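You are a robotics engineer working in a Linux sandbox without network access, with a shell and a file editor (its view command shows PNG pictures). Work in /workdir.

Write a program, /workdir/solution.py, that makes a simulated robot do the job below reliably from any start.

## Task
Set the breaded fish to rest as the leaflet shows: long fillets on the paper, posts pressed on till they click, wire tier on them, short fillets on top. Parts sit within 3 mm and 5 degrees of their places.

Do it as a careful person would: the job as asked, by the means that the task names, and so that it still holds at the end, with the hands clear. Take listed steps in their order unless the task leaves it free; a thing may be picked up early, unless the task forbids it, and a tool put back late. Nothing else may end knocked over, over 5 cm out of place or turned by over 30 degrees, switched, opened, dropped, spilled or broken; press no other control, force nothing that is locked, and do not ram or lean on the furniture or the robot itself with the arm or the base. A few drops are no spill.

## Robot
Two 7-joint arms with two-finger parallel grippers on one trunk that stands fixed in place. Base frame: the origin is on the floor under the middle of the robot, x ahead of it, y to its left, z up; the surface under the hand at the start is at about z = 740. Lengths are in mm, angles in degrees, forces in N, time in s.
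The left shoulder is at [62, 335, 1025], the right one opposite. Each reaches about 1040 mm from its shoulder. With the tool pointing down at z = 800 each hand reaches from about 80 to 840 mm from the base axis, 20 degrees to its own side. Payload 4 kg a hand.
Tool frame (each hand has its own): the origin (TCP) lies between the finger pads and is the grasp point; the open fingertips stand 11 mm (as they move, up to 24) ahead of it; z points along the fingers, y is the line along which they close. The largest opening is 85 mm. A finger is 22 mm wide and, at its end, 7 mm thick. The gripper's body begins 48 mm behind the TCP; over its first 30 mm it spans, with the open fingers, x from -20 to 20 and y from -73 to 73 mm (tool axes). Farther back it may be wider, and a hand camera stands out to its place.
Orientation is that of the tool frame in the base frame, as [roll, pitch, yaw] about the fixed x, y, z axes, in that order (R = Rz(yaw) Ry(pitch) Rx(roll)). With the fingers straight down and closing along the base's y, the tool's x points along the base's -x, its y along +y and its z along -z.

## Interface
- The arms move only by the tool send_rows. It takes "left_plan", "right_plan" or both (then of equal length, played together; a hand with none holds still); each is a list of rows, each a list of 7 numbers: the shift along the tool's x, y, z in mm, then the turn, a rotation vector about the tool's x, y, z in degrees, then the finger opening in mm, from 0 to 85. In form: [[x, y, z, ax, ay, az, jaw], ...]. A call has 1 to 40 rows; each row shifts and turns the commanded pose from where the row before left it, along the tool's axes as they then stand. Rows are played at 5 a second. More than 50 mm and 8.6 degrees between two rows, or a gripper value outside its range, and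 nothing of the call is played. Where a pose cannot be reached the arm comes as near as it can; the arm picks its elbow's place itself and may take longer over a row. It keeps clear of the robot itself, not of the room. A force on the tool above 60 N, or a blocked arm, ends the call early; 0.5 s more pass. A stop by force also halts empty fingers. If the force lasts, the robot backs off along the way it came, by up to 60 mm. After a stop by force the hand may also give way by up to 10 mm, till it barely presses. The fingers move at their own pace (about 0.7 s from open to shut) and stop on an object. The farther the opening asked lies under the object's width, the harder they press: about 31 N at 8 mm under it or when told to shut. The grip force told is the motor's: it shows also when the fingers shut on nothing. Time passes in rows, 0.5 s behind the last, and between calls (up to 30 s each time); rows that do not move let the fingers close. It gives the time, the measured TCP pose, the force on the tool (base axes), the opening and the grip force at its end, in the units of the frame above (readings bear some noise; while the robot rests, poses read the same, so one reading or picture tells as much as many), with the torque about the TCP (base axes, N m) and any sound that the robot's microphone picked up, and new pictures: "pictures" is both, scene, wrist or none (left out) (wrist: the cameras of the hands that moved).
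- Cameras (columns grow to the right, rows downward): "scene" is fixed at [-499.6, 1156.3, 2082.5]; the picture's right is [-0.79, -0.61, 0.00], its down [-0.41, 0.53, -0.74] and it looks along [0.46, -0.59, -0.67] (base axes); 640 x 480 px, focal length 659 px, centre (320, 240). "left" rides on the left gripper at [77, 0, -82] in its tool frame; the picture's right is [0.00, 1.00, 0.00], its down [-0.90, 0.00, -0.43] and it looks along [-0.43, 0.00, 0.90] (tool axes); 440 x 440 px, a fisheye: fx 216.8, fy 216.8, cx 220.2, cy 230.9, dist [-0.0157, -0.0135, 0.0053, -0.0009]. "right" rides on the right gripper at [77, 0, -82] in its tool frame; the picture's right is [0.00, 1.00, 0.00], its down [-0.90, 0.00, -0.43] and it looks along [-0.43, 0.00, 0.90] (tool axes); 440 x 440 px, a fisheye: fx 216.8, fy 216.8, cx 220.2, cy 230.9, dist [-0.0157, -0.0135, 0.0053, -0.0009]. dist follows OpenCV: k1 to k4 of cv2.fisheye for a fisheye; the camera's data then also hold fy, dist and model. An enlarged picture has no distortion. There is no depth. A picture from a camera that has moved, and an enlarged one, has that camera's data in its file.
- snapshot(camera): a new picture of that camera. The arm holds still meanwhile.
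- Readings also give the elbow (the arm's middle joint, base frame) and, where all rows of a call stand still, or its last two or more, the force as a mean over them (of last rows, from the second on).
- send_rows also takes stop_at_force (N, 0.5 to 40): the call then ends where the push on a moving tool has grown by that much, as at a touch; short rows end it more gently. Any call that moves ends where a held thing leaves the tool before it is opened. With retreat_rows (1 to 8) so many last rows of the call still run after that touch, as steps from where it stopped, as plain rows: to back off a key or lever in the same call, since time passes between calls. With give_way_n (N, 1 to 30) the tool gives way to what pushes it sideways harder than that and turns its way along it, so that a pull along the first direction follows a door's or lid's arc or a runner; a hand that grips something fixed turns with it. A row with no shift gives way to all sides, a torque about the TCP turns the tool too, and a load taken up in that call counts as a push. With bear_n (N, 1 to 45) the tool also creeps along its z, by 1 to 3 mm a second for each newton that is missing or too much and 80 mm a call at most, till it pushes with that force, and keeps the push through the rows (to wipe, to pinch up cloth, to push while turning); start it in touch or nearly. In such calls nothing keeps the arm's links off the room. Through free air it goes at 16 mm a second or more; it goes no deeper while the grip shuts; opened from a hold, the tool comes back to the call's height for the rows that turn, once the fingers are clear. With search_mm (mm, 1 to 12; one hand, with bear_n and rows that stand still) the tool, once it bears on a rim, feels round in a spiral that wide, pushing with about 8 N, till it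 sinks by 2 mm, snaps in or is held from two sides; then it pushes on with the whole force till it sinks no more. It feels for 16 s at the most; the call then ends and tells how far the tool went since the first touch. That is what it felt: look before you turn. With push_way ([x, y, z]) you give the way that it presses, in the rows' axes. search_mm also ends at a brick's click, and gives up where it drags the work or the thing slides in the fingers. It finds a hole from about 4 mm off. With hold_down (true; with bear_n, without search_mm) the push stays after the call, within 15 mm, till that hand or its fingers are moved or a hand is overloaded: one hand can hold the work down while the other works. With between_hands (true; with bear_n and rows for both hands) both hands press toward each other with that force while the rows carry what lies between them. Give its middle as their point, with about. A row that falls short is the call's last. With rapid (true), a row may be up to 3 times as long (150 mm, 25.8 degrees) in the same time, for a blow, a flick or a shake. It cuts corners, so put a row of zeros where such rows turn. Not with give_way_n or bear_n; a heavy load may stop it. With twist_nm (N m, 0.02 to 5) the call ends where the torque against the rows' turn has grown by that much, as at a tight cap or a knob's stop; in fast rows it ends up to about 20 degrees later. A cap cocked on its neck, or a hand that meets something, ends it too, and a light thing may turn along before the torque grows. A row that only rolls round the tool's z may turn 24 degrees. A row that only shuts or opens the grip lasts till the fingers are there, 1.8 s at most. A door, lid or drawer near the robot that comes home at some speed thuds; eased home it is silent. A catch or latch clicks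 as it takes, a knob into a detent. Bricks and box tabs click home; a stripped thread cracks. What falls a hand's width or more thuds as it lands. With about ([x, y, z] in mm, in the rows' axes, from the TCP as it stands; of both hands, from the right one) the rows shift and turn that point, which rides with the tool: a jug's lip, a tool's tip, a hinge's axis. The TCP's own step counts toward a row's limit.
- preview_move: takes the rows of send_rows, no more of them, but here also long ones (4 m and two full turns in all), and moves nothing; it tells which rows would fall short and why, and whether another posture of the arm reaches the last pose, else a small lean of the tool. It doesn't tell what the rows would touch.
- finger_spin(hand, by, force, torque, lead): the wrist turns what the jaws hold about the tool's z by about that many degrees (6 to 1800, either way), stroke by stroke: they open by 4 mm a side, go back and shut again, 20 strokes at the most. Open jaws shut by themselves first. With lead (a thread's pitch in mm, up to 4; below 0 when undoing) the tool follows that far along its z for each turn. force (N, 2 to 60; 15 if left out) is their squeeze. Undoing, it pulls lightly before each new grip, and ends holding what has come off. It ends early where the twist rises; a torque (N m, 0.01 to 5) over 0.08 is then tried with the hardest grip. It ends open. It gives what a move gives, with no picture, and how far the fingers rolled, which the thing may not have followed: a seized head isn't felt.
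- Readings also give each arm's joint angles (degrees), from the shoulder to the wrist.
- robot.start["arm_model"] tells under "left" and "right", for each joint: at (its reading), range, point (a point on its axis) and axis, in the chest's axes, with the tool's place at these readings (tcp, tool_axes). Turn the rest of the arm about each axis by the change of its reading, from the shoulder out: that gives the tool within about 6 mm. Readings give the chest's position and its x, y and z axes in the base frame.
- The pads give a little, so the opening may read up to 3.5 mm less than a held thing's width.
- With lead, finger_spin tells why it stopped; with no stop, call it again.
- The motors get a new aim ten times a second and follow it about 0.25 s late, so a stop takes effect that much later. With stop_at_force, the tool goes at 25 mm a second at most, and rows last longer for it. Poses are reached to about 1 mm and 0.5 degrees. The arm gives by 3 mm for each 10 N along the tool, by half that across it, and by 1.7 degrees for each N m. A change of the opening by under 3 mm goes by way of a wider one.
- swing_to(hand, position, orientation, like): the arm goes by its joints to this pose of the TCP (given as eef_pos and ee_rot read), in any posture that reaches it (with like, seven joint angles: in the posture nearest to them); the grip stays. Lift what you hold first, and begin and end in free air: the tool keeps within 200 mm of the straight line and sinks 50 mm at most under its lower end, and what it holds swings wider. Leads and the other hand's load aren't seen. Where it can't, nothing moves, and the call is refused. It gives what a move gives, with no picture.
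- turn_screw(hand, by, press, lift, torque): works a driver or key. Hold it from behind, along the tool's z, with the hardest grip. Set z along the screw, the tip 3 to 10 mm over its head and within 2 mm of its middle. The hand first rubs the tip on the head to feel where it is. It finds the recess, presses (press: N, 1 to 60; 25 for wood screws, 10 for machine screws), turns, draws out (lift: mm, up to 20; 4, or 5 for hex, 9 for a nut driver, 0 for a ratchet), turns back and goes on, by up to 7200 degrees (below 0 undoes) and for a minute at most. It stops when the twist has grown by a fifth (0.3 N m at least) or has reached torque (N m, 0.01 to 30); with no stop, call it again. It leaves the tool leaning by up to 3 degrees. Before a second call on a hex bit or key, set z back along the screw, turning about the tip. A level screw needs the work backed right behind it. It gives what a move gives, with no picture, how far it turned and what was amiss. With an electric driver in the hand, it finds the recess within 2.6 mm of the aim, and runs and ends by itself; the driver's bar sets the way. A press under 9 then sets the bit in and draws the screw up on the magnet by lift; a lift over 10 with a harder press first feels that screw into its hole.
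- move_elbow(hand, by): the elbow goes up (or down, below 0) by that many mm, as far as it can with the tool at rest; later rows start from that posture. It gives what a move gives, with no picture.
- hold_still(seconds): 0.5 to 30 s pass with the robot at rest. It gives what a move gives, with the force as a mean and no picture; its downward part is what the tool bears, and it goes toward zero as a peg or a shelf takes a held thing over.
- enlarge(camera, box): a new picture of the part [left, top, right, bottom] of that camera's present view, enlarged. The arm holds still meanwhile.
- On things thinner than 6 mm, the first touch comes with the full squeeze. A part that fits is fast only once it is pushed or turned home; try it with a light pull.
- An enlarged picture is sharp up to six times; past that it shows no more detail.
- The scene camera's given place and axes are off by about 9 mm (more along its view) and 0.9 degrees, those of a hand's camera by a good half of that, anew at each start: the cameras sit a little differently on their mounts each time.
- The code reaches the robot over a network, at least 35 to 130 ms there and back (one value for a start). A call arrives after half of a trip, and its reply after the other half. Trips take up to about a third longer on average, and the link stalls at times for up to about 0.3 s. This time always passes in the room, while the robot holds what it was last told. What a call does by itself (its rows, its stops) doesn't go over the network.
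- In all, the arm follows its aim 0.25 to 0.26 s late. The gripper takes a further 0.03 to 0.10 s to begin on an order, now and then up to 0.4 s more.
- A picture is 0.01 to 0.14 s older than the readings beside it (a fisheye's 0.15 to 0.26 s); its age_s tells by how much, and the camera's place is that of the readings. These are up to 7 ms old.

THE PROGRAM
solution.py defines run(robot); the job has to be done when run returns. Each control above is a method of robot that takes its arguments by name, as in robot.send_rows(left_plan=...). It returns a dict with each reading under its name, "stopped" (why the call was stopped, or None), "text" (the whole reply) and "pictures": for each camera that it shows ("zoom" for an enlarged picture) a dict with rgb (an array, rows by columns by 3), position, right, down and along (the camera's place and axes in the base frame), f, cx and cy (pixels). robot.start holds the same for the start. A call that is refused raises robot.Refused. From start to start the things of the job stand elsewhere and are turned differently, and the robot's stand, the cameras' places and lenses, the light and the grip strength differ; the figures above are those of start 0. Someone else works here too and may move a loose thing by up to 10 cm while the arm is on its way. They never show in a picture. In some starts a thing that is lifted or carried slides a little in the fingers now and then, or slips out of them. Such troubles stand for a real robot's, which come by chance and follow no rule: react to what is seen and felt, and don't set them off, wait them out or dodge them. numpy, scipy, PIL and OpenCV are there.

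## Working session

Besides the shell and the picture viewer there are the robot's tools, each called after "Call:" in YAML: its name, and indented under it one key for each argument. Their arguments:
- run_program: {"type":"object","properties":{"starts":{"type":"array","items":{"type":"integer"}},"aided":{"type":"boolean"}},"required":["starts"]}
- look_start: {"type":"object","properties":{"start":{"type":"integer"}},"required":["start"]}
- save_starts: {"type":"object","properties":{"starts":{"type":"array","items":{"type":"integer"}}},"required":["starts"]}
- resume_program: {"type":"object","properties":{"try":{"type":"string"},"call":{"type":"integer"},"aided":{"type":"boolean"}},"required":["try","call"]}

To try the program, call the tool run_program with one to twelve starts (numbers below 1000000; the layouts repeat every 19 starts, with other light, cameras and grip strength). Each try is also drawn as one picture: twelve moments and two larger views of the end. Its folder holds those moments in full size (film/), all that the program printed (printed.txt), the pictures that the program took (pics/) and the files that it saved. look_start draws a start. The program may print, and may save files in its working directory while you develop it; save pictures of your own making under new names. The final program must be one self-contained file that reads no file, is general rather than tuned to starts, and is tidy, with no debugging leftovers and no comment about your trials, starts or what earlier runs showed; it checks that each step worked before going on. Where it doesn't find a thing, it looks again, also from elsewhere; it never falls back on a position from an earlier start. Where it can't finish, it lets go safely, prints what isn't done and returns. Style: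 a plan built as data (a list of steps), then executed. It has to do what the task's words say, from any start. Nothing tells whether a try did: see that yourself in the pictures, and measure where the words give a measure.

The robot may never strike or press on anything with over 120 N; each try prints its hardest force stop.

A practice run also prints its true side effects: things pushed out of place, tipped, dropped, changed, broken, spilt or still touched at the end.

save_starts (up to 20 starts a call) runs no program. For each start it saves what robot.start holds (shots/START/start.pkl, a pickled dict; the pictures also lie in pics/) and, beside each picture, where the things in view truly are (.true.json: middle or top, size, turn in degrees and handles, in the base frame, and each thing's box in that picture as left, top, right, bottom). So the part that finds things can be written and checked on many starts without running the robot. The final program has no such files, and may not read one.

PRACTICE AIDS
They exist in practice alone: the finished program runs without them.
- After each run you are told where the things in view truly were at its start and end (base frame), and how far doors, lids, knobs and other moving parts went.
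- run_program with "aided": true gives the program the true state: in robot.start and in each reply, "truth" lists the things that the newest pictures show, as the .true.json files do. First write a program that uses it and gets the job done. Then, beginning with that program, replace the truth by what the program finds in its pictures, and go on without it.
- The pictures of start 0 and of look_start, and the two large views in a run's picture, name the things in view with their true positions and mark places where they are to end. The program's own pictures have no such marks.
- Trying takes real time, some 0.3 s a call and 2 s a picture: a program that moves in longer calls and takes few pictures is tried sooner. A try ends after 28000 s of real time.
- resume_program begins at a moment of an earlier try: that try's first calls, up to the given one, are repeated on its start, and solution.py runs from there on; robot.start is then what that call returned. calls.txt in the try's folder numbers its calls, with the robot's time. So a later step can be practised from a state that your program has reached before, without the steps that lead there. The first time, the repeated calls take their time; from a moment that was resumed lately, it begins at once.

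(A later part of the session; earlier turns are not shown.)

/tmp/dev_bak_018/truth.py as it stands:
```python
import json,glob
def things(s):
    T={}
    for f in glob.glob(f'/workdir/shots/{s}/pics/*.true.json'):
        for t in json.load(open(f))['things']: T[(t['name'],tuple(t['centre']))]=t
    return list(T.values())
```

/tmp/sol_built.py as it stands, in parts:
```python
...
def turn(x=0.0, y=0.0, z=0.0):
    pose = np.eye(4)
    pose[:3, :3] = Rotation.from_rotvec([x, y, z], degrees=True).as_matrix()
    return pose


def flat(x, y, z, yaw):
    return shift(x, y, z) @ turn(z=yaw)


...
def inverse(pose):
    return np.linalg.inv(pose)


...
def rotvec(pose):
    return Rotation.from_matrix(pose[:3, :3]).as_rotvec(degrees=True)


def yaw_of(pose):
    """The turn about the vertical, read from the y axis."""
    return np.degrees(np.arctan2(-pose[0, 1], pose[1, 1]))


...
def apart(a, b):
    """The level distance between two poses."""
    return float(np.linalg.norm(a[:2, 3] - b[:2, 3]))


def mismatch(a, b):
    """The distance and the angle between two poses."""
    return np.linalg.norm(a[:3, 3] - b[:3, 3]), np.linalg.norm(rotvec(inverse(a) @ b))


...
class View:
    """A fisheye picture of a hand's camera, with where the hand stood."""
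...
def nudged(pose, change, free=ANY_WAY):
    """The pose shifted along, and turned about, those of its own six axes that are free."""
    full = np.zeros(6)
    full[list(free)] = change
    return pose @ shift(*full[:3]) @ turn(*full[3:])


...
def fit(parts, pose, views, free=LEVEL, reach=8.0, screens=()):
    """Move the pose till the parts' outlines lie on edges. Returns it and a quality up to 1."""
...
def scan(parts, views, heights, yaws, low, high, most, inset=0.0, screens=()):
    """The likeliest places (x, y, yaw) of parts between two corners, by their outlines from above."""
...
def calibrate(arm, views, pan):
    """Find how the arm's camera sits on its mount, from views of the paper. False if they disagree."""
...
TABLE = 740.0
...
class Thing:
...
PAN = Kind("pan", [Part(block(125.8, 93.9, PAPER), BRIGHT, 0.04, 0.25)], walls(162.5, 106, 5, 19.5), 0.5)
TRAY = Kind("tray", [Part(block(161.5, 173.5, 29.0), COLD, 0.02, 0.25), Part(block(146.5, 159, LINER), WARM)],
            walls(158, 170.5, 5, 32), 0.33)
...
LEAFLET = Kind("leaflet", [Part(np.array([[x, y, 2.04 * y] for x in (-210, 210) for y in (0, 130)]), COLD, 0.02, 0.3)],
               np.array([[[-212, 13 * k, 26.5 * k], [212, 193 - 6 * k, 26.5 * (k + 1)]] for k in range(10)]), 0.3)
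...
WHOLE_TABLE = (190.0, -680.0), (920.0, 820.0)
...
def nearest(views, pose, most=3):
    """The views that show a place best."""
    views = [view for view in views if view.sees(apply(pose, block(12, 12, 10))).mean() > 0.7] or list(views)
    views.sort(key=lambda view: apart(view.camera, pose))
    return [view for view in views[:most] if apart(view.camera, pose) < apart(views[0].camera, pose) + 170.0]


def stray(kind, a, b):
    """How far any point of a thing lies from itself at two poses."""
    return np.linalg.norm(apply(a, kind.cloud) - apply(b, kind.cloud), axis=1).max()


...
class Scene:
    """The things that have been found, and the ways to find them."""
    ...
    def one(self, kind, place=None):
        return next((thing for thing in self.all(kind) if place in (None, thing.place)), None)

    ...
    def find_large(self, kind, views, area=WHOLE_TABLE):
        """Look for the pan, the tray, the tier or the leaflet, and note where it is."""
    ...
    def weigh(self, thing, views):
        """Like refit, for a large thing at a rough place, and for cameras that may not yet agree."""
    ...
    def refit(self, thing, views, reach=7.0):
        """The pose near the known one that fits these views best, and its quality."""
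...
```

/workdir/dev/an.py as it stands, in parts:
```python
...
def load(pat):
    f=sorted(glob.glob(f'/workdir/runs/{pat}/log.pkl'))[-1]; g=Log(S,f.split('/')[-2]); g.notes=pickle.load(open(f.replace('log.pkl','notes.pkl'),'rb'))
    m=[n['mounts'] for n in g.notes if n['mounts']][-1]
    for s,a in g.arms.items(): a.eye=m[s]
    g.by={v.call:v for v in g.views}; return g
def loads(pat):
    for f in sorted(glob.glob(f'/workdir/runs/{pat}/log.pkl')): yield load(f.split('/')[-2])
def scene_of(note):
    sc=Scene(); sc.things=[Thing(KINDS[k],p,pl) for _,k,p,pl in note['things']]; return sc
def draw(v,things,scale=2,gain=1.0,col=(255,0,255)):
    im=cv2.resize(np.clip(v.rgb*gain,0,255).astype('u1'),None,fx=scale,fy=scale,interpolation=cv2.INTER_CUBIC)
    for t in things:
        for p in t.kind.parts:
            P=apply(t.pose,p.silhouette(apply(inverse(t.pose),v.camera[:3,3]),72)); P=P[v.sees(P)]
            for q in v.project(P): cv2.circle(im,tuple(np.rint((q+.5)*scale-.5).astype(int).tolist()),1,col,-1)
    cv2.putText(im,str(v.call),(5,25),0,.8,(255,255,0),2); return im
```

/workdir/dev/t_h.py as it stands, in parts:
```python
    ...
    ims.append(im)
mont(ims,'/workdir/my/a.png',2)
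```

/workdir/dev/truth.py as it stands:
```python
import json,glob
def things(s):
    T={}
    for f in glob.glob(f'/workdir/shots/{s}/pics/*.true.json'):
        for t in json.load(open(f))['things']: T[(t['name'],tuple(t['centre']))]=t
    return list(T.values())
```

Call:
run_program:
  starts: [116,127,220,221,222,223,224,225,226,227]
  aided: true

```text
start 116: the program ran to its end; ended at 3237 s after 1250 calls; force stops 0; side effects: none; picture: runs/019_start116/film.png
truly, at the start (base frame, mm): lined resting pan middle [515.0, 55.0, 750.0], turned -90.0 degrees; upper wire tier middle [486.0, 516.0, 769.0], turned 49.0 degrees; long breaded fillet middle [576.0, -198.0, 762.0], turned -87.0 degrees; long breaded fillet middle [568.0, -266.0, 762.0], turned 88.0 degrees; long breaded fillet middle [455.0, -487.0, 750.0], turned 75.0 degrees; long breaded fillet middle [642.0, -376.0, 762.0], turned 16.0 degrees; short breaded fillet middle [429.0, -198.0, 762.0], turned -87.0 degrees; short breaded fillet middle [656.0, -82.0, 750.0], turned -177.0 degrees; short breaded fillet middle [429.0, -334.0, 762.0], turned -92.0 degrees; short breaded fillet middle [421.0, -402.0, 762.0], turned 93.0 degrees; rack post middle [695.0, 238.0, 776.0], turned -159.0 degrees; rack post middle [684.0, 121.0, 776.0], turned 80.0 degrees; rack post middle [384.0, 84.0, 776.0], turned -14.0 degrees; rack post middle [327.0, 214.0, 776.0], turned -168.0 degrees; black dredging tray middle [510.0, -300.0, 756.0], turned -90.0 degrees; white drying board middle [505.0, 390.0, 750.0], turned -90.0 degrees
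truly, at the end (base frame, mm): lined resting pan middle [515.0, 55.0, 750.0], turned -90.0 degrees; upper wire tier middle [486.0, 516.0, 769.0], turned 49.0 degrees; long breaded fillet middle [557.0, -138.0, 756.0], turned 67.0 degrees; long breaded fillet middle [516.0, 145.0, 757.0], turned -90.0 degrees; long breaded fillet middle [516.0, 24.0, 757.0], turned -90.0 degrees; long breaded fillet middle [515.0, 85.0, 757.0], turned -90.0 degrees; short breaded fillet middle [430.0, -203.0, 762.0], turned -87.0 degrees; short breaded fillet middle [656.0, -82.0, 750.0], turned -177.0 degrees; short breaded fillet middle [429.0, -339.0, 762.0], turned -92.0 degrees; short breaded fillet middle [420.0, -407.0, 762.0], turned 93.0 degrees; rack post middle [695.0, 238.0, 776.0], turned -159.0 degrees; rack post middle [684.0, 121.0, 776.0], turned 80.0 degrees; rack post middle [384.0, 84.0, 776.0], turned -14.0 degrees; rack post middle [327.0, 214.0, 776.0], turned -168.0 degrees; black dredging tray middle [510.0, -306.0, 756.0], turned -90.0 degrees; white drying board middle [505.0, 390.0, 750.0], turned -90.0 degrees
DROP long fillet [ 563. -135.  839.] call 153
lay long fillet 1 on the paper: dropped on purpose
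lay long fillet 4 on the paper: a long fillet is not where it was
Not in sight: long fillet
lay long fillet 4 on the paper: no long fillet is in sight
Not in sight: long fillet
lay long fillet 4 on the paper: no long fillet is in sight
Not in sight: long fillet
lay long fillet 4 on the paper: no long fillet is in sight
Not in sight: long fillet
lay long fillet 4 on the paper: no long fillet is in sight
Not in sight: long fillet
lay long fillet 4 on the paper: no long fillet is in sight
Not in sight: long fillet
lay long fillet 4 on the paper: no long fillet is in sight
Not in sight: long fillet
lay long fillet 4 on the paper: no long fillet is in sight
Not in sight: long fillet
lay long fillet 4 on the paper: no long fillet is in sight
Not in sight: long fillet
lay long fillet 4 on the paper: no long fillet is in sight
Not in sight: long fillet
lay long fillet 4 on the paper: no long fillet is in sight
Not in sight: long fillet
lay long fillet 4 on the paper: no long fillet is in sight
Not done: lay long fillet 4 on the paper, and the 14 steps after it.
calls 1251 pics 453 t 3236.7 cpu 1136

start 127: the program ran to its end; ended at 1304 s after 644 calls; force stops 0; side effects: none; picture: runs/019_start127/film.png
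truly, at the start (base frame, mm): lined resting pan middle [459.0, 139.0, 750.0], turned -180.0 degrees; upper wire tier middle [577.0, 554.0, 769.0], turned 146.0 degrees; long breaded fillet middle [576.0, -148.0, 762.0], turned -87.0 degrees; long breaded fillet middle [615.0, -36.0, 750.0], turned -100.0 degrees; long breaded fillet middle [576.0, -284.0, 762.0], turned -92.0 degrees; long breaded fillet middle [568.0, -352.0, 762.0], turned 93.0 degrees; short breaded fillet middle [429.0, -148.0, 762.0], turned -87.0 degrees; short breaded fillet middle [421.0, -216.0, 762.0], turned 88.0 degrees; short breaded fillet middle [429.0, -284.0, 762.0], turned -92.0 degrees; short breaded fillet middle [410.0, -359.0, 762.0], turned -125.0 degrees; rack post middle [535.0, 287.0, 776.0], turned -126.0 degrees; rack post middle [663.0, 225.0, 776.0], turned -175.0 degrees; rack post middle [377.0, 358.0, 784.0], turned 1.0 degrees; rack post middle [655.0, 286.0, 776.0], turned -53.0 degrees; black dredging tray middle [510.0, -250.0, 756.0], turned -90.0 degrees; white drying board middle [526.0, 459.0, 750.0], turned -89.0 degrees
truly, at the end (base frame, mm): lined resting pan middle [459.0, 140.0, 750.0], turned -180.0 degrees; upper wire tier middle [459.0, 140.0, 824.0], turned -180.0 degrees; long breaded fillet middle [429.0, 141.0, 757.0], turned -180.0 degrees; long breaded fillet middle [369.0, 139.0, 757.0], turned 180.0 degrees; long breaded fillet middle [488.0, 140.0, 757.0], turned -180.0 degrees; long breaded fillet middle [549.0, 141.0, 757.0], turned 180.0 degrees; short breaded fillet middle [549.0, 141.0, 819.0], turned -180.0 degrees; short breaded fillet middle [489.0, 140.0, 819.0], turned -179.0 degrees; short breaded fillet middle [369.0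, 140.0, 819.0], turned -180.0 degrees; short breaded fillet middle [429.0, 140.0, 819.0], turned -179.0 degrees; rack post middle [318.0, 222.0, 783.0], turned -141.0 degrees; rack post middle [599.0, 57.0, 783.0], turned 170.0 degrees; rack post middle [319.0, 56.0, 783.0], turned -44.0 degrees; rack post middle [598.0, 223.0, 783.0], turned -53.0 degrees; white drying board middle [526.0, 459.0, 750.0], turned -89.0 degrees; black dredging tray middle [510.0, -250.0, 756.0], turned -90.0 degrees
DROP long fillet [377. 128. 842.] call 219
lay long fillet 4 on the paper: dropped on purpose
DROP short fillet [425.  98. 867.] call 533
lay short fillet 3 on the tier: dropped on purpose
The fish is set to rest.
calls 645 pics 169 t 1304.1 cpu 313

start 220: the program ran to its end; ended at 1449 s after 703 calls; force stops 0; side effects: none; picture: runs/019_start220/film.png
truly, at the start (base frame, mm): lined resting pan middle [565.0, 5.0, 750.0], turned -90.0 degrees; upper wire tier middle [538.0, 418.0, 769.0], turned -177.0 degrees; long breaded fillet middle [626.0, -248.0, 762.0], turned -87.0 degrees; long breaded fillet middle [618.0, -316.0, 762.0], turned 88.0 degrees; long breaded fillet middle [626.0, -384.0, 762.0], turned -92.0 degrees; long breaded fillet middle [625.0, -467.0, 762.0], turned 92.0 degrees; short breaded fillet middle [452.0, -258.0, 762.0], turned 67.0 degrees; short breaded fillet middle [394.0, -128.0, 750.0], turned 36.0 degrees; short breaded fillet middle [443.0, -547.0, 750.0], turned 127.0 degrees; short breaded fillet middle [471.0, -452.0, 762.0], turned 93.0 degrees; rack post middle [401.0, 153.0, 776.0], turned 15.0 degrees; rack post middle [427.0, -22.0, 776.0], turned 79.0 degrees; rack post middle [741.0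, 173.0, 776.0], turned 168.0 degrees; rack post middle [476.0, 292.0, 784.0], turned -152.0 degrees; black dredging tray middle [560.0, -350.0, 756.0], turned -90.0 degrees; resting stand leaflet middle [882.0, -75.0, 873.0], turned -94.0 degrees
truly, at the end (base frame, mm): lined resting pan middle [565.0, 5.0, 750.0], turned -90.0 degrees; upper wire tier middle [566.0, 6.0, 824.0], turned -90.0 degrees; long breaded fillet middle [565.0, -25.0, 757.0], turned -90.0 degrees; long breaded fillet middle [566.0, 95.0, 757.0], turned -90.0 degrees; long breaded fillet middle [565.0, 35.0, 757.0], turned -89.0 degrees; long breaded fillet middle [566.0, -86.0, 757.0], turned -90.0 degrees; short breaded fillet middle [566.0, 95.0, 819.0], turned -90.0 degrees; short breaded fillet middle [566.0, -25.0, 819.0], turned -90.0 degrees; short breaded fillet middle [566.0, -85.0, 819.0], turned -90.0 degrees; short breaded fillet middle [566.0, 36.0, 819.0], turned -90.0 degrees; rack post middle [482.0, 145.0, 783.0], turned 15.0 degrees; rack post middle [648.0, -135.0, 783.0], turned 69.0 degrees; rack post middle [648.0, 145.0, 783.0], turned 167.0 degrees; rack post middle [482.0, -135.0, 783.0], turned 163.0 degrees; black dredging tray middle [560.0, -350.0, 756.0], turned -90.0 degrees; white drying board middle [586.0, 353.0, 750.0], turned -88.0 degrees
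DROP long fillet [ 616. -326.  842.] call 249
lay long fillet 4 on the paper: dropped on purpose
DROP short fillet [ 443. -546.  858.] call 559
lay short fillet 3 on the tier: dropped on purpose
lay short fillet 3 on the tier: the right arm was stopped: stopped in row 2 (right hand): the held thing left the tool; the commanded pose is now the measured one
The fish is set to rest.
calls 704 pics 187 t 1449.1 cpu 324

start 221: the program ran to its end; ended at 274 s after 105 calls; force stops 0; side effects: none; picture: runs/019_start221/film.png
truly, at the start (base frame, mm): lined resting pan middle [468.0, 71.0, 750.0], turned -163.0 degrees; upper wire tier middle [463.0, 557.0, 769.0], turned 79.0 degrees; long breaded fillet middle [526.0, -148.0, 762.0], turned -87.0 degrees; long breaded fillet middle [518.0, -216.0, 762.0], turned 88.0 degrees; long breaded fillet middle [525.0, -361.0, 762.0], turned -93.0 degrees; long breaded fillet middle [501.0, -431.0, 750.0], turned -93.0 degrees; short breaded fillet middle [391.0, -122.0, 762.0], turned 96.0 degrees; short breaded fillet middle [371.0, -216.0, 762.0], turned 88.0 degrees; short breaded fillet middle [379.0, -284.0, 762.0], turned -92.0 degrees; short breaded fillet middle [349.0, -374.0, 762.0], turned -113.0 degrees; rack post middle [473.0, 319.0, 784.0], turned -144.0 degrees; rack post middle [376.0, 360.0, 784.0], turned 102.0 degrees; rack post middle [296.0, 252.0, 776.0], turned 74.0 degrees; rack post middle [652.0, 371.0, 776.0], turned -33.0 degrees; black dredging tray middle [460.0, -250.0, 756.0], turned -90.0 degrees; resting stand leaflet middle [787.0, 218.0, 873.0], turned -93.0 degrees
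truly, at the end (base frame, mm): lined resting pan middle [468.0, 71.0, 750.0], turned -163.0 degrees; upper wire tier middle [463.0, 557.0, 769.0], turned 79.0 degrees; long breaded fillet middle [526.0, -148.0, 762.0], turned -87.0 degrees; long breaded fillet middle [518.0, -216.0, 762.0], turned 88.0 degrees; long breaded fillet middle [525.0, -361.0, 762.0], turned -93.0 degrees; long breaded fillet middle [501.0, -431.0, 750.0], turned -93.0 degrees; short breaded fillet middle [391.0, -122.0, 762.0], turned 96.0 degrees; short breaded fillet middle [371.0, -216.0, 762.0], turned 88.0 degrees; short breaded fillet middle [379.0, -284.0, 762.0], turned -92.0 degrees; short breaded fillet middle [349.0, -374.0, 762.0], turned -113.0 degrees; rack post middle [473.0, 319.0, 784.0], turned -144.0 degrees; rack post middle [376.0, 360.0, 784.0], turned 102.0 degrees; rack post middle [296.0, 252.0, 776.0], turned 74.0 degrees; rack post middle [652.0, 371.0, 776.0], turned -33.0 degrees; white drying board middle [448.0, 452.0, 750.0], turned -88.0 degrees; black dredging tray middle [460.0, -250.0, 756.0], turned -90.0 degrees
find the pan, the tray and the leaflet: the tray was not found
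find the pan, the tray and the leaflet: the tray was not found
find the pan, the tray and the leaflet: the tray was not found
Not done: find the pan, the tray and the leaflet, and the 21 steps after it.
calls 106 pics 33 t 273.7 cpu 22

start 222: the program ran to its end; ended at 1202 s after 588 calls; force stops 0; side effects: none; picture: runs/019_start222/film.png
truly, at the start (base frame, mm): lined resting pan middle [459.0, 139.0, 750.0], turned -180.0 degrees; upper wire tier middle [577.0, 554.0, 769.0], turned 146.0 degrees; long breaded fillet middle [576.0, -148.0, 762.0], turned -87.0 degrees; long breaded fillet middle [615.0, -36.0, 750.0], turned -100.0 degrees; long breaded fillet middle [576.0, -284.0, 762.0], turned -92.0 degrees; long breaded fillet middle [568.0, -352.0, 762.0], turned 93.0 degrees; short breaded fillet middle [429.0, -148.0, 762.0], turned -87.0 degrees; short breaded fillet middle [421.0, -216.0, 762.0], turned 88.0 degrees; short breaded fillet middle [429.0, -284.0, 762.0], turned -92.0 degrees; short breaded fillet middle [410.0, -359.0, 762.0], turned -125.0 degrees; rack post middle [535.0, 287.0, 776.0], turned -126.0 degrees; rack post middle [663.0, 225.0, 776.0], turned -175.0 degrees; rack post middle [377.0, 358.0, 784.0], turned 1.0 degrees; rack post middle [655.0, 286.0, 776.0], turned -53.0 degrees; black dredging tray middle [510.0, -250.0, 756.0], turned -90.0 degrees; white drying board middle [526.0, 459.0, 750.0], turned -89.0 degrees
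truly, at the end (base frame, mm): lined resting pan middle [459.0, 140.0, 750.0], turned -180.0 degrees; upper wire tier middle [460.0, 140.0, 824.0], turned -180.0 degrees; long breaded fillet middle [429.0, 139.0, 757.0], turned -180.0 degrees; long breaded fillet middle [369.0, 139.0, 757.0], turned 180.0 degrees; long breaded fillet middle [549.0, 141.0, 757.0], turned -179.0 degrees; long breaded fillet middle [489.0, 140.0, 757.0], turned -179.0 degrees; short breaded fillet middle [550.0, 140.0, 819.0], turned -179.0 degrees; short breaded fillet middle [370.0, 139.0, 819.0], turned -180.0 degrees; short breaded fillet middle [430.0, 140.0, 819.0], turned -180.0 degrees; short breaded fillet middle [489.0, 140.0, 819.0], turned -179.0 degrees; rack post middle [318.0, 222.0, 783.0], turned -141.0 degrees; rack post middle [599.0, 57.0, 783.0], turned 170.0 degrees; rack post middle [319.0, 56.0, 783.0], turned -44.0 degrees; rack post middle [598.0, 223.0, 783.0], turned -52.0 degrees; white drying board middle [526.0, 459.0, 750.0], turned -89.0 degrees; black dredging tray middle [510.0, -250.0, 756.0], turned -90.0 degrees
DROP long fillet [454.  88. 842.] call 144
lay long fillet 3 on the paper: dropped on purpose
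lay short fillet 4 on the tier: the right arm was stopped: stopped in row 8 (right hand): the held thing left the tool; the commanded pose is now the measured one
The fish is set to rest.
calls 589 pics 149 t 1202.2 cpu 232

start 223: the program ran to its end; ended at 1555 s after 752 calls; force stops 0; side effects: none; picture: runs/019_start223/film.png
truly, at the start (base frame, mm): lined resting pan middle [563.0, 126.0, 750.0], turned -180.0 degrees; upper wire tier middle [661.0, 478.0, 769.0], turned 174.0 degrees; long breaded fillet middle [661.0, -176.0, 762.0], turned 83.0 degrees; long breaded fillet middle [668.0, -266.0, 762.0], turned 88.0 degrees; long breaded fillet middle [667.0, -83.0, 750.0], turned -68.0 degrees; long breaded fillet middle [668.0, -402.0, 762.0], turned 93.0 degrees; short breaded fillet middle [529.0, -198.0, 762.0], turned -87.0 degrees; short breaded fillet middle [418.0, -387.0, 750.0], turned 4.0 degrees; short breaded fillet middle [526.0, -300.0, 762.0], turned 130.0 degrees; short breaded fillet middle [587.0, -489.0, 750.0], turned -123.0 degrees; rack post middle [651.0, 283.0, 784.0], turned -19.0 degrees; rack post middle [433.0, 267.0, 776.0], turned -143.0 degrees; rack post middle [760.0, -5.0, 776.0], turned 125.0 degrees; rack post middle [426.0, 348.0, 776.0], turned 23.0 degrees; black dredging tray middle [610.0, -300.0, 756.0], turned -90.0 degrees
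truly, at the end (base frame, mm): lined resting pan middle [563.0, 126.0, 750.0], turned -180.0 degrees; upper wire tier middle [563.0, 126.0, 824.0], turned -179.0 degrees; long breaded fillet middle [473.0, 125.0, 757.0], turned 180.0 degrees; long breaded fillet middle [532.0, 126.0, 755.0], turned 0.0 degrees; long breaded fillet middle [653.0, 125.0, 757.0], turned -180.0 degrees; long breaded fillet middle [593.0, 126.0, 757.0], turned -180.0 degrees; short breaded fillet middle [654.0, 125.0, 819.0], turned 180.0 degrees; short breaded fillet middle [472.0, 125.0, 819.0], turned -179.0 degrees; short breaded fillet middle [592.0, 134.0, 818.0], turned -3.0 degrees; short breaded fillet middle [533.0, 125.0, 819.0], turned -180.0 degrees; rack post middle [702.0, 209.0, 783.0], turned -16.0 degrees; rack post middle [423.0, 42.0, 783.0], turned -170.0 degrees; rack post middle [703.0, 44.0, 783.0], turned 125.0 degrees; rack post middle [422.0, 208.0, 783.0], turned 9.0 degrees; black dredging tray middle [610.0, -300.0, 756.0], turned -90.0 degrees; white drying board middle [627.0, 399.0, 750.0], turned -89.0 degrees
DROP long fillet [ 644. -202.  844.] call 142
lay long fillet 3 on the paper: dropped on purpose
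DROP short fillet [ 552. -126.  866.] call 439
lay short fillet 2 on the tier: dropped on purpose
The fish is set to rest.
calls 753 pics 199 t 1554.8 cpu 231

start 224: the program ran to its end; ended at 3194 s after 1293 calls; force stops 0; side effects: none; picture: runs/019_start224/film.png
truly, at the start (base frame, mm): lined resting pan middle [594.0, 155.0, 750.0], turned -88.0 degrees; upper wire tier middle [621.0, 577.0, 769.0], turned 153.0 degrees; long breaded fillet middle [626.0, -98.0, 762.0], turned -87.0 degrees; long breaded fillet middle [641.0, -166.0, 762.0], turned -83.0 degrees; long breaded fillet middle [592.0, -399.0, 750.0], turned 91.0 degrees; long breaded fillet middle [638.0, -299.0, 762.0], turned -94.0 degrees; short breaded fillet middle [422.0, -104.0, 762.0], turned 5.0 degrees; short breaded fillet middle [392.0, 44.0, 750.0], turned 62.0 degrees; short breaded fillet middle [473.0, -216.0, 762.0], turned -61.0 degrees; short breaded fillet middle [449.0, -392.0, 750.0], turned 127.0 degrees; rack post middle [368.0, 417.0, 776.0], turned 121.0 degrees; rack post middle [739.0, 319.0, 776.0], turned 171.0 degrees; rack post middle [407.0, 273.0, 776.0], turned 94.0 degrees; rack post middle [380.0, 346.0, 776.0], turned -42.0 degrees; black dredging tray middle [560.0, -200.0, 756.0], turned -90.0 degrees; white drying board middle [567.0, 504.0, 750.0], turned -93.0 degrees
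truly, at the end (base frame, mm): lined resting pan middle [594.0, 155.0, 750.0], turned -88.0 degrees; upper wire tier middle [594.0, 170.0, 807.0], turned 92.0 degrees; long breaded fillet middle [590.0, 245.0, 757.0], turned -87.0 degrees; long breaded fillet middle [596.0, 18.0, 757.0], turned -85.0 degrees; long breaded fillet middle [595.0, 125.0, 757.0], turned -87.0 degrees; long breaded fillet middle [594.0, 185.0, 757.0], turned -88.0 degrees; short breaded fillet middle [422.0, -104.0, 762.0], turned 5.0 degrees; short breaded fillet middle [392.0, 44.0, 750.0], turned 62.0 degrees; short breaded fillet middle [473.0, -216.0, 762.0], turned -61.0 degrees; short breaded fillet middle [449.0, -392.0, 750.0], turned 127.0 degrees; rack post middle [517.0, 11.0, 783.0], turned 63.0 degrees; rack post middle [671.0, 298.0, 783.0], turned 173.0 degrees; rack post middle [505.0, 291.0, 783.0], turned 98.0 degrees; rack post middle [683.0, 18.0, 783.0], turned -61.0 degrees; white drying board middle [567.0, 504.0, 750.0], turned -93.0 degrees; black dredging tray middle [560.0, -200.0, 756.0], turned -90.0 degrees
DROP long fillet [615.   7. 843.] call 169
lay long fillet 3 on the paper: dropped on purpose
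lay long fillet 3 on the paper: the right arm was stopped: stopped in row 9 (right hand): the held thing left the tool; the commanded pose is now the measured one
set the wire tier on the posts: a tier is not where it was
Not in sight: tier
set the wire tier on the posts: no tier is in sight
Not in sight: tier
set the wire tier on the posts: no tier is in sight
Not in sight: tier
set the wire tier on the posts: no tier is in sight
Not in sight: tier
set the wire tier on the posts: no tier is in sight
Not in sight: tier
set the wire tier on the posts: no tier is in sight
Not in sight: tier
set the wire tier on the posts: no tier is in sight
Not in sight: tier
set the wire tier on the posts: no tier is in sight
Not in sight: tier
set the wire tier on the posts: no tier is in sight
Not in sight: tier
set the wire tier on the posts: no tier is in sight
Not in sight: tier
set the wire tier on the posts: no tier is in sight
Not in sight: tier
set the wire tier on the posts: no tier is in sight
Not done: set the wire tier on the posts, and the 6 steps after it.
calls 1294 pics 432 t 3193.7 cpu 750

start 225: the program ran to its end; ended at 1151 s after 559 calls; force stops 0; side effects: none; picture: runs/019_start225/film.png
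truly, at the start (base frame, mm): lined resting pan middle [457.0, 100.0, 750.0], turned -179.0 degrees; upper wire tier middle [543.0, 565.0, 769.0], turned -12.0 degrees; long breaded fillet middle [534.0, -98.0, 762.0], turned -88.0 degrees; long breaded fillet middle [526.0, -166.0, 762.0], turned 87.0 degrees; long breaded fillet middle [533.0, -234.0, 762.0], turned -93.0 degrees; long breaded fillet middle [524.0, -302.0, 762.0], turned 92.0 degrees; short breaded fillet middle [399.0, -72.0, 762.0], turned -94.0 degrees; short breaded fillet middle [372.0, -141.0, 762.0], turned -87.0 degrees; short breaded fillet middle [386.0, -233.0, 762.0], turned -93.0 degrees; short breaded fillet middle [377.0, -301.0, 762.0], turned 92.0 degrees; rack post middle [520.0, 253.0, 776.0], turned -76.0 degrees; rack post middle [551.0, 298.0, 776.0], turned -104.0 degrees; rack post middle [469.0, 252.0, 776.0], turned -157.0 degrees; rack post middle [646.0, 244.0, 776.0], turned -5.0 degrees; black dredging tray middle [467.0, -200.0, 756.0], turned -91.0 degrees; resting stand leaflet middle [794.0, 114.0, 873.0], turned -86.0 degrees
truly, at the end (base frame, mm): lined resting pan middle [457.0, 100.0, 750.0], turned -179.0 degrees; upper wire tier middle [457.0, 101.0, 824.0], turned 1.0 degrees; long breaded fillet middle [487.0, 101.0, 757.0], turned -179.0 degrees; long breaded fillet middle [367.0, 97.0, 757.0], turned -178.0 degrees; long breaded fillet middle [427.0, 99.0, 757.0], turned -178.0 degrees; long breaded fillet middle [547.0, 102.0, 757.0], turned -179.0 degrees; short breaded fillet middle [366.0, 98.0, 819.0], turned -178.0 degrees; short breaded fillet middle [426.0, 100.0, 819.0], turned -178.0 degrees; short breaded fillet middle [547.0,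 102.0, 819.0], turned -179.0 degrees; short breaded fillet middle [487.0, 101.0, 819.0], turned -179.0 degrees; rack post middle [595.0, 186.0, 783.0], turned -74.0 degrees; rack post middle [316.0, 179.0, 783.0], turned -132.0 degrees; rack post middle [319.0, 14.0, 783.0], turned 159.0 degrees; rack post middle [599.0, 20.0, 783.0], turned -4.0 degrees; white drying board middle [454.0, 507.0, 750.0], turned -84.0 degrees; black dredging tray middle [467.0, -200.0, 756.0], turned -91.0 degrees
DROP long fillet [ 532. -233.  842.] call 112
lay long fillet 2 on the paper: dropped on purpose
DROP short fillet [542.  90. 868.] call 408
lay short fillet 1 on the tier: dropped on purpose
The fish is set to rest.
calls 560 pics 132 t 1150.6 cpu 143

start 226: the program ran to its end; ended at 1588 s after 778 calls; force stops 0; side effects: none; picture: runs/019_start226/film.png
truly, at the start (base frame, mm): lined resting pan middle [566.0, 53.0, 750.0], turned -92.0 degrees; upper wire tier middle [613.0, 484.0, 769.0], turned -30.0 degrees; long breaded fillet middle [645.0, -203.0, 762.0], turned -88.0 degrees; long breaded fillet middle [618.0, -266.0, 762.0], turned 88.0 degrees; long breaded fillet middle [626.0, -334.0, 762.0], turned -92.0 degrees; long breaded fillet middle [679.0, -480.0, 750.0], turned -93.0 degrees; short breaded fillet middle [479.0, -198.0, 762.0], turned -87.0 degrees; short breaded fillet middle [471.0, -266.0, 762.0], turned 88.0 degrees; short breaded fillet middle [369.0, -259.0, 750.0], turned -170.0 degrees; short breaded fillet middle [489.0, -419.0, 762.0], turned 109.0 degrees; rack post middle [383.0, 60.0, 776.0], turned -120.0 degrees; rack post middle [735.0, 223.0, 776.0], turned 13.0 degrees; rack post middle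 [722.0, -13.0, 776.0], turned -47.0 degrees; rack post middle [529.0, 227.0, 762.0], turned -20.0 degrees; black dredging tray middle [560.0, -300.0, 756.0], turned -90.0 degrees
truly, at the end (base frame, mm): lined resting pan middle [566.0, 53.0, 750.0], turned -91.0 degrees; upper wire tier middle [566.0, 54.0, 824.0], turned -92.0 degrees; long breaded fillet middle [567.0, 84.0, 757.0], turned -91.0 degrees; long breaded fillet middle [565.0, 22.0, 757.0], turned -91.0 degrees; long breaded fillet middle [569.0, 143.0, 757.0], turned -91.0 degrees; long breaded fillet middle [564.0, -37.0, 757.0], turned -92.0 degrees; short breaded fillet middle [569.0, 142.0, 819.0], turned -92.0 degrees; short breaded fillet middle [567.0, 82.0, 819.0], turned -92.0 degrees; short breaded fillet middle [563.0, -38.0, 819.0], turned -92.0 degrees; short breaded fillet middle [565.0, 23.0, 819.0], turned -92.0 degrees; rack post middle [487.0, 195.0, 783.0], turned -121.0 degrees; rack post middle [480.0, -85.0, 783.0], turned -9.0 degrees; rack post middle [646.0, -89.0, 783.0], turned -47.0 degrees; rack post middle [653.0, 191.0, 783.0], turned 42.0 degrees; black dredging tray middle [560.0, -300.0, 756.0], turned -90.0 degrees; white drying board middle [564.0, 405.0, 750.0], turned -85.0 degrees
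DROP long fillet [ 643. -203.  833.] call 178
lay long fillet 2 on the paper: dropped on purpose
DROP short fillet [476. -82. 867.] call 614
lay short fillet 4 on the tier: dropped on purpose
The fish is set to rest.
calls 779 pics 202 t 1587.7 cpu 325

start 227: the program ran to its end; ended at 1598 s after 764 calls; force stops 0; side effects: none; picture: runs/019_start227/film.png
truly, at the start (base frame, mm): lined resting pan middle [560.0, 101.0, 750.0], turned -93.0 degrees; upper wire tier middle [543.0, 519.0, 769.0], turned 39.0 degrees; long breaded fillet middle [576.0, -148.0, 762.0], turned -87.0 degrees; long breaded fillet middle [568.0, -216.0, 762.0], turned 88.0 degrees; long breaded fillet middle [576.0, -284.0, 762.0], turned -92.0 degrees; long breaded fillet middle [568.0, -352.0, 762.0], turned 93.0 degrees; short breaded fillet middle [399.0, -166.0, 762.0], turned -37.0 degrees; short breaded fillet middle [417.0, -267.0, 762.0], turned 112.0 degrees; short breaded fillet middle [484.0, -453.0, 750.0], turned 173.0 degrees; short breaded fillet middle [421.0, -352.0, 762.0], turned 93.0 degrees; rack post middle [633.0, 314.0, 784.0], turned 108.0 degrees; rack post middle [342.0, 257.0, 776.0], turned -30.0 degrees; rack post middle [465.0, 321.0, 784.0], turned -43.0 degrees; rack post middle [363.0, 197.0, 776.0], turned -46.0 degrees; black dredging tray middle [510.0, -250.0, 756.0], turned -90.0 degrees
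truly, at the end (base frame, mm): lined resting pan middle [560.0, 101.0, 750.0], turned -93.0 degrees; upper wire tier middle [560.0, 101.0, 824.0], turned 87.0 degrees; long breaded fillet middle [564.0, 191.0, 757.0], turned -93.0 degrees; long breaded fillet middle [555.0, 11.0, 755.0], turned 87.0 degrees; long breaded fillet middle [561.0, 132.0, 757.0], turned -93.0 degrees; long breaded fillet middle [559.0, 72.0, 757.0], turned -93.0 degrees; short breaded fillet middle [565.0, 191.0, 819.0], turned -93.0 degrees; short breaded fillet middle [558.0, 71.0, 819.0], turned -93.0 degrees; short breaded fillet middle [556.0, 11.0, 819.0], turned -93.0 degrees; short breaded fillet middle [562.0, 131.0, 819.0], turned -93.0 degrees; rack post middle [650.0, 236.0, 783.0], turned 108.0 degrees; rack post middle [470.0, -34.0, 783.0], turned -63.0 degrees; rack post middle [485.0, 245.0, 783.0], turned -46.0 degrees; rack post middle [635.0, -43.0, 783.0], turned -78.0 degrees; white drying board middle [519.0, 440.0, 750.0], turned -92.0 degrees; black dredging tray middle [510.0, -250.0, 756.0], turned -90.0 degrees
DROP long fillet [ 567. -189.  840.] call 164
lay long fillet 3 on the paper: dropped on purpose
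lay short fillet 3 on the tier: the right arm was stopped: stopped in row 33 (right hand): the held thing left the tool; the commanded pose is now the measured one
DROP short fillet [556.  68. 867.] call 559
lay short fillet 3 on the tier: dropped on purpose
lay short fillet 4 on the tier: the right arm was stopped: stopped in row 9 (right hand): the held thing left the tool; the commanded pose is now the measured one
The fish is set to rest.
calls 765 pics 197 t 1597.8 cpu 267
```

```bash
cd /workdir/dev; export OMP_NUM_THREADS=1 OPENBLAS_NUM_THREADS=1; cat > t_tr.py <<'EOF'
from an import *
g=load('019_start221'); views=g.views[:11]
views=[v for v in g.views if v.call<40]; print([v.call for v in views])
sc=Scene(); kind=TRAY
for x,y,yaw in scan(kind.parts,views,[TABLE+29],range(-224,-44,2),*WHOLE_TABLE,4):
    pose=flat(x,y,TABLE,yaw); near=nearest(views,pose,4); th=Thing(kind,pose)
    p,q=sc.refit(th,near,14.0); whole=[replace(part,hazy=0.1) for part in kind.parts]
    print(x,y,yaw,p[:2,3],round(yaw_of(p),1),'q %.2f'%q,[(v.call,round(fit(whole,p,[v],(0,1,2,5),9.0)[1],2)) for v in near],'%.2f'%sc.weigh(th,near)[1])
true=Thing(TRAY,flat(460,-250,TABLE,-90))
near=nearest(views,true.pose,4)
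for part in kind.parts: print([round(fit([part],true.pose,[v],(0,1,2,5),9.0)[1],2) for v in near])
cv2.imwrite('/workdir/my/a.png',np.hstack([draw(v,[true],1.2) for v in near[:3]])[...,::-1])
EOF
timeout 500 python3 -u t_tr.py
```

```text
[5, 7, 9, 11, 18, 20, 22, 24, 32, 34, 37, 39]
466.0 -248.0 -90.0 [ 467.86 -250.73] -89.6 q 0.24 [(11, 0.54), (9, 0.0)] 0.27
418.0 -248.0 -90.0 [ 412.58 -246.67] -89.9 q 0.14 [(11, 0.05), (9, 0.0), (37, 0.06), (5, 0.06)] 0.10
378.0 -248.0 -90.0 [ 382.92 -251.47] -89.8 q 0.00 [(11, -0.05)] -0.02
502.0 -244.0 -88.0 [ 496.74 -248.17] -90.1 q 0.10 [(9, -0.06), (11, -0.07), (7, 0.0), (39, -0.02)] 0.04
[0.73, 0.72]
[0.28, 0.17]
```

View /workdir/my/a.png

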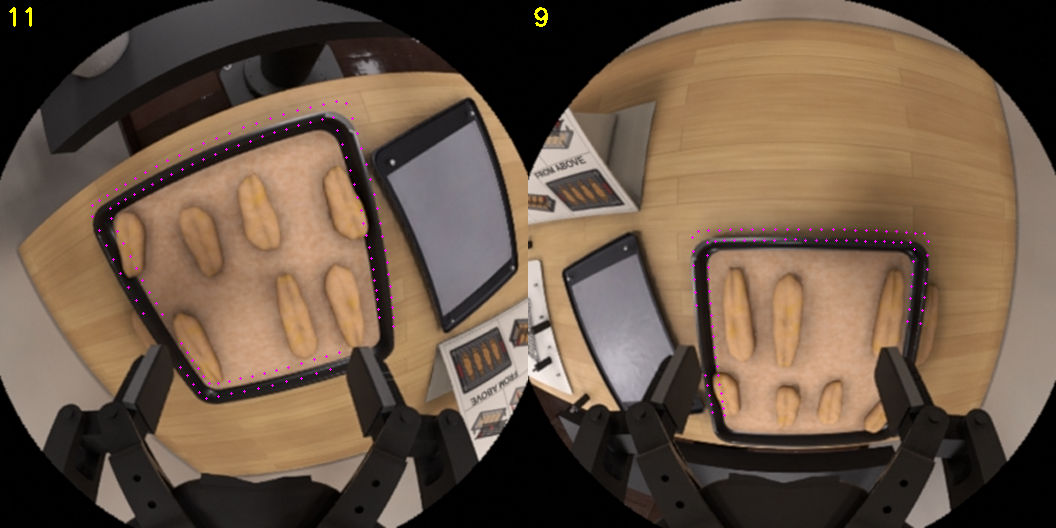

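```bash
cd /workdir/dev; export OMP_NUM_THREADS=1 OPENBLAS_NUM_THREADS=1; cat > t_rob0.py <<'EOF'
from an import *
E=[]; out={}
for pat in ('01[5679]*',):
  for f in sorted(glob.glob(f'/workdir/runs/{pat}/log.pkl')):
    name=f.split('/')[-2]; N=pickle.load(open(f.replace('log.pkl','notes.pkl'),'rb')); M=[n['mounts'] for n in N if n['mounts']]
    for s in ('left','right'):
        d=inverse(M[0][s])@M[-1][s]
        if np.abs(d[:3,3]).max()>0: E.append([*d[:3,3],*rotvec(d)])
E=np.array(E); print(len(E),E.std(0),np.abs(E).max(0))
side=np.hypot(E[:,0]+np.radians(E[:,4])*280,E[:,1]-np.radians(E[:,3])*280); print(np.sort(side).round(1))
EOF
timeout 500 python3 -u t_rob0.py; cat t_q2.py | head -30; ls ../shots | wc -l
```

```text
76 [3.32 3.3  6.39 0.32 0.28 0.33] [ 9.86  8.4  19.4   0.78  0.72  0.95]
[ 0.   0.   0.2  0.7  0.7  0.8  1.1  1.1  1.7  1.7  1.7  1.9  1.9  2.   2.   2.1  2.1  2.2  2.3  2.4  2.4  2.4  2.4  2.5  2.5  2.5  2.6  2.7  2.8  2.8  2.9
  2.9  2.9  3.   3.   3.3  3.6  3.7  3.7  3.7  3.8  3.9  3.9  4.1  4.1  4.1  4.2  4.3  4.3  4.3  4.4  4.4  4.8  4.8  5.   5.3  5.6  5.8  6.1  6.1  6.2  6.3
  6.5  6.8  6.9  7.   7.6  7.7  7.9  8.   8.2  8.8  9.6  9.6 10.4 10.8]
from an import *
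import copy
D=[]
for g in loads('01[3-6]*'):
    ns=[n for n in g.notes if n['name']=='take_stock']
    if not ns: continue
    for n in ns[:1]+[n for n in ns[1:] if g.n==104]:
        views=[g.by[c] for _,c in n['args'][0]]
        T=[t for t in g.things]
        D.append((g.name,n['things'],[{**v.__dict__,'arm':v.arm.eye,'image':None,'truth':None} for v in views],T))
pickle.dump(D,open('/tmp/stock.pkl','wb')); print(len(D))
19
```

```bash
cd /workdir/dev; export OMP_NUM_THREADS=1 OPENBLAS_NUM_THREADS=1; cat > t_rob1.py <<'EOF'
from an import *
import os
os.makedirs('/tmp/rob',exist_ok=True)
for pat in sys.argv[1:]:
  for g in loads(pat):
    ns=[n for n in g.notes if n['name']=='take_stock']
    if not ns: continue
    n=ns[0]; first=[c for _,c in n['args'][0]]
    cal={m['args'][0]:[c for _,c in m['out']] for m in g.notes if m['name']=='views_round' and m['calls'][1]<=n['calls'][0] and not isinstance(m['out'],str)}
    pack=lambda c:{**g.by[c].__dict__,'arm':g.by[c].arm.side,'image':None,'truth':None}
    best=[m for m in ns if m['calls'][1]<n['calls'][1]+60][-1]
    pickle.dump(dict(eyes={s:a.eye for s,a in g.arms.items()},things=best['things'],first=[pack(c) for c in first],cal={s:[pack(c) for c in cs] for s,cs in cal.items()}),open(f'/tmp/rob/{g.name}.pkl','wb'))
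EOF
cat > t_rob2.py <<'EOF'
from an import *
import types,os,zlib
def unpack_views(ds,arms):
    out=[]
    for d in ds:
        v=View.__new__(View); v.__dict__.update(d); v.arm=arms[d['arm']]; v.image=np.log(v.rgb.astype(np.float32)+12.0); out.append(v)
    return out
def case(f,seed,gain):
    D=pickle.load(open(f,'rb')); rng=np.random.default_rng(zlib.crc32(f.encode())+seed)
    errs={s:gain*rng.normal(size=6)*[3.3,3.3,6.4,.31,.31,.31] for s in D['eyes']}
    arms={s:types.SimpleNamespace(side=s,eye=nudged(e,errs[s])) for s,e in D['eyes'].items()}
    return D,arms,errs,unpack_views(D['first'],arms),scene_of(D)
def off(kind,a,b): return min(stray(kind,a,b),stray(kind,a@turn(z=180),b))
if __name__=='__main__':
  part,seed,gain=int(sys.argv[1]),int(sys.argv[2]),float(sys.argv[3])
  for f in sorted(glob.glob('/tmp/rob/*.pkl'))[part::2]:
    D,arms,errs,views,true=case(f,seed,gain); sc=Scene(); s=os.path.basename(f)[:-4]; bad=False
    w=Scene.weigh; Q=[]
    def spy(self,thing,vs): r=w(self,thing,vs); Q.append((r[1],off(thing.kind,r[0],true.one(thing.kind).pose))); return r
    sc.weigh=types.MethodType(spy,sc)
    for kind in (PAN,TRAY,LEAFLET):
        Q.clear(); t=sc.find_large(kind,views)
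        good=max([q for q,e in Q if e<45],default=-1); false=max([q for q,e in Q if e>=45],default=-1)
        s+=f' | {kind.name} {good:.2f}/{false:.2f} '+(f'{off(kind,t.pose,true.one(kind).pose):.0f}' if t else 'MISSED')+(' WRONG' if t and false>good else '')
    pan=sc.one(PAN)
    for side in ('right','left') if pan else ():
        arm=arms[side]; earlier=[v for v in views if v.arm is arm and apart(v.camera,pan.pose)<350]
        ok=calibrate(arm,earlier+unpack_views(D['cal'][side],arms),pan); d,a=mismatch(arm.eye,D['eyes'][side])
        s+=f' | {side[0]} {np.linalg.norm(errs[side][:3]):.0f}>{d:.1f}'+('' if ok else ' DISAGREE')+(' BADCAL' if ok and d>1.5 else '')
    print(s)
EOF
timeout 280 python3 -u t_rob1.py '01[5679]*'; ls /tmp/rob | wc -l; (timeout 290 python3 -u t_rob2.py 0 0 1.8 > /tmp/r0.txt &  timeout 290 python3 -u t_rob2.py 1 0 1.8 > /tmp/r1.txt; wait); cat /tmp/r0.txt /tmp/r1.txt | cut -c1-150
```

```text
37
015_start58 | pan 0.72/0.23 24 | tray 0.37/0.03 13 | leaflet 0.72/0.47 26 | r 17>0.0 | l 13>0.0
015_start71 | pan 0.76/0.35 9 | tray 0.61/0.01 7 | leaflet 0.72/0.45 10 | r 4>0.3 | l 9>0.0
015_start79 | pan 0.73/0.29 13 | tray 0.53/0.00 9 | leaflet 0.72/0.14 18 | r 7>0.0 | l 22>0.0
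015_start82 | pan 0.79/0.24 4 | tray 0.58/0.32 7 | leaflet 0.75/0.22 6 | r 8>0.0 | l 9>0.0
016_start100 | pan 0.75/0.36 18 | tray 0.46/0.04 17 | leaflet 0.46/0.17 15 | r 19>0.0 | l 13>0.0
016_start103 | pan 0.71/0.35 10 | tray -1.00/0.23 MISSED | leaflet 0.74/0.46 11 | r 20>0.0 | l 7>0.0
016_start105 | pan 0.71/0.32 14 | tray 0.61/0.07 5 | leaflet 0.74/0.19 7 | r 8>0.0 | l 15>0.0
016_start108 | pan 0.79/0.28 8 | tray 0.59/0.09 7 | leaflet 0.78/0.44 11 | r 9>0.0 | l 13>0.0
016_start112 | pan 0.73/0.29 11 | tray 0.61/0.10 6 | leaflet 0.76/0.17 16 | r 10>0.0 | l 16>0.0
016_start95 | pan 0.77/0.23 9 | tray 0.52/0.08 9 | leaflet 0.77/0.21 11 | r 5>0.0 | l 13>0.0
017_start104 | pan 0.72/0.22 15 | tray 0.58/0.08 8 | leaflet 0.61/0.33 22 | r 10>0.0 | l 13>0.0
017_start116 | pan 0.74/0.29 5 | tray 0.54/0.06 11 | leaflet 0.68/0.22 14 | r 13>0.0 | l 10>0.0
017_start119 | pan 0.75/0.26 13 | tray 0.30/0.02 MISSED | leaflet 0.71/0.16 14 | r 15>0.0 | l 17>0.0
017_start127 | pan 0.75/0.29 9 | tray 0.60/0.12 9 | leaflet 0.80/0.26 11 | r 20>0.0 | l 5>0.0
019_start116 | pan 0.76/0.23 12 | tray 0.33/0.06 MISSED | leaflet 0.66/0.13 18 | r 18>0.0 | l 16>0.0
019_start220 | pan 0.74/0.24 4 | tray 0.62/0.12 5 | leaflet 0.72/0.41 5 | r 6>0.0 | l 11>0.0
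019_start223 | pan 0.82/0.34 10 | tray 0.62/0.08 22 | leaflet 0.77/0.43 9 | r 19>0.2 | l 5>0.0
019_start225 | pan 0.41/0.48 MISSED | tray -1.00/0.18 MISSED | leaflet 0.75/0.20 12
019_start227 | pan 0.72/0.24 13 | tray -1.00/0.34 360 WRONG | leaflet 0.71/0.40 12 | r 32>0.0 | l 6>0.0
015_start65 | pan 0.75/0.33 10 | tray 0.22/0.19 MISSED | leaflet 0.76/0.10 8 | r 23>0.0 | l 4>0.0
015_start74 | pan -1.00/0.38 MISSED | tray 0.44/0.03 6 | leaflet 0.75/0.44 16
015_start80 | pan 0.79/0.22 25 | tray 0.66/0.03 12 | leaflet 0.51/0.40 39 | r 9>0.0 | l 26>0.0
015_start91 | pan 0.74/0.20 20 | tray 0.38/0.22 12 | leaflet 0.56/0.34 25 | r 21>0.0 | l 13>0.0
016_start102 | pan 0.74/0.40 13 | tray 0.59/0.09 11 | leaflet 0.57/0.17 23 | r 11>0.0 | l 25>0.0
016_start104 | pan 0.73/0.21 6 | tray 0.55/0.03 12 | leaflet 0.62/0.23 12 | r 12>0.0 | l 5>0.0
016_start106 | pan 0.75/0.33 15 | tray 0.56/0.07 8 | leaflet 0.76/0.27 3 | r 11>0.0 | l 14>0.0
016_start111 | pan 0.81/0.27 8 | tray 0.56/0.03 5 | leaflet 0.75/0.15 8 | r 4>0.0 | l 12>0.0
016_start113 | pan 0.76/0.24 8 | tray 0.61/0.05 7 | leaflet 0.66/0.21 9 | r 9>0.0 | l 4>0.0
016_start96 | pan 0.75/0.16 10 | tray 0.33/0.08 31 | leaflet 0.79/0.47 7 | r 20>0.0 | l 6>0.0
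017_start114 | pan -1.00/0.22 MISSED | tray 0.64/0.17 11 | leaflet 0.81/0.23 11
017_start118 | pan 0.76/0.30 18 | tray 0.66/0.02 7 | leaflet 0.69/0.37 18 | r 13>0.0 | l 13>0.0
017_start122 | pan 0.74/0.34 8 | tray 0.28/0.10 MISSED | leaflet 0.76/0.47 9 | r 18>0.0 | l 8>0.0
017_start129 | pan 0.77/0.31 9 | tray 0.43/0.02 13 | leaflet 0.69/0.31 12 | r 20>0.0 | l 12>0.0
019_start127 | pan 0.76/0.28 7 | tray 0.04/0.53 346 WRONG | leaflet 0.80/0.33 14 | r 14>0.0 | l 5>0.0
019_start222 | pan 0.80/0.15 8 | tray 0.51/0.12 11 | leaflet 0.79/0.30 9 | r 9>0.0 | l 11>0.0
019_start224 | pan 0.77/0.19 14 | tray 0.60/0.24 14 | leaflet 0.67/0.29 19 | r 14>0.0 | l 17>0.0
019_start226 | pan 0.36/0.20 MISSED | tray 0.49/0.05 11 | leaflet 0.72/0.06 21
```

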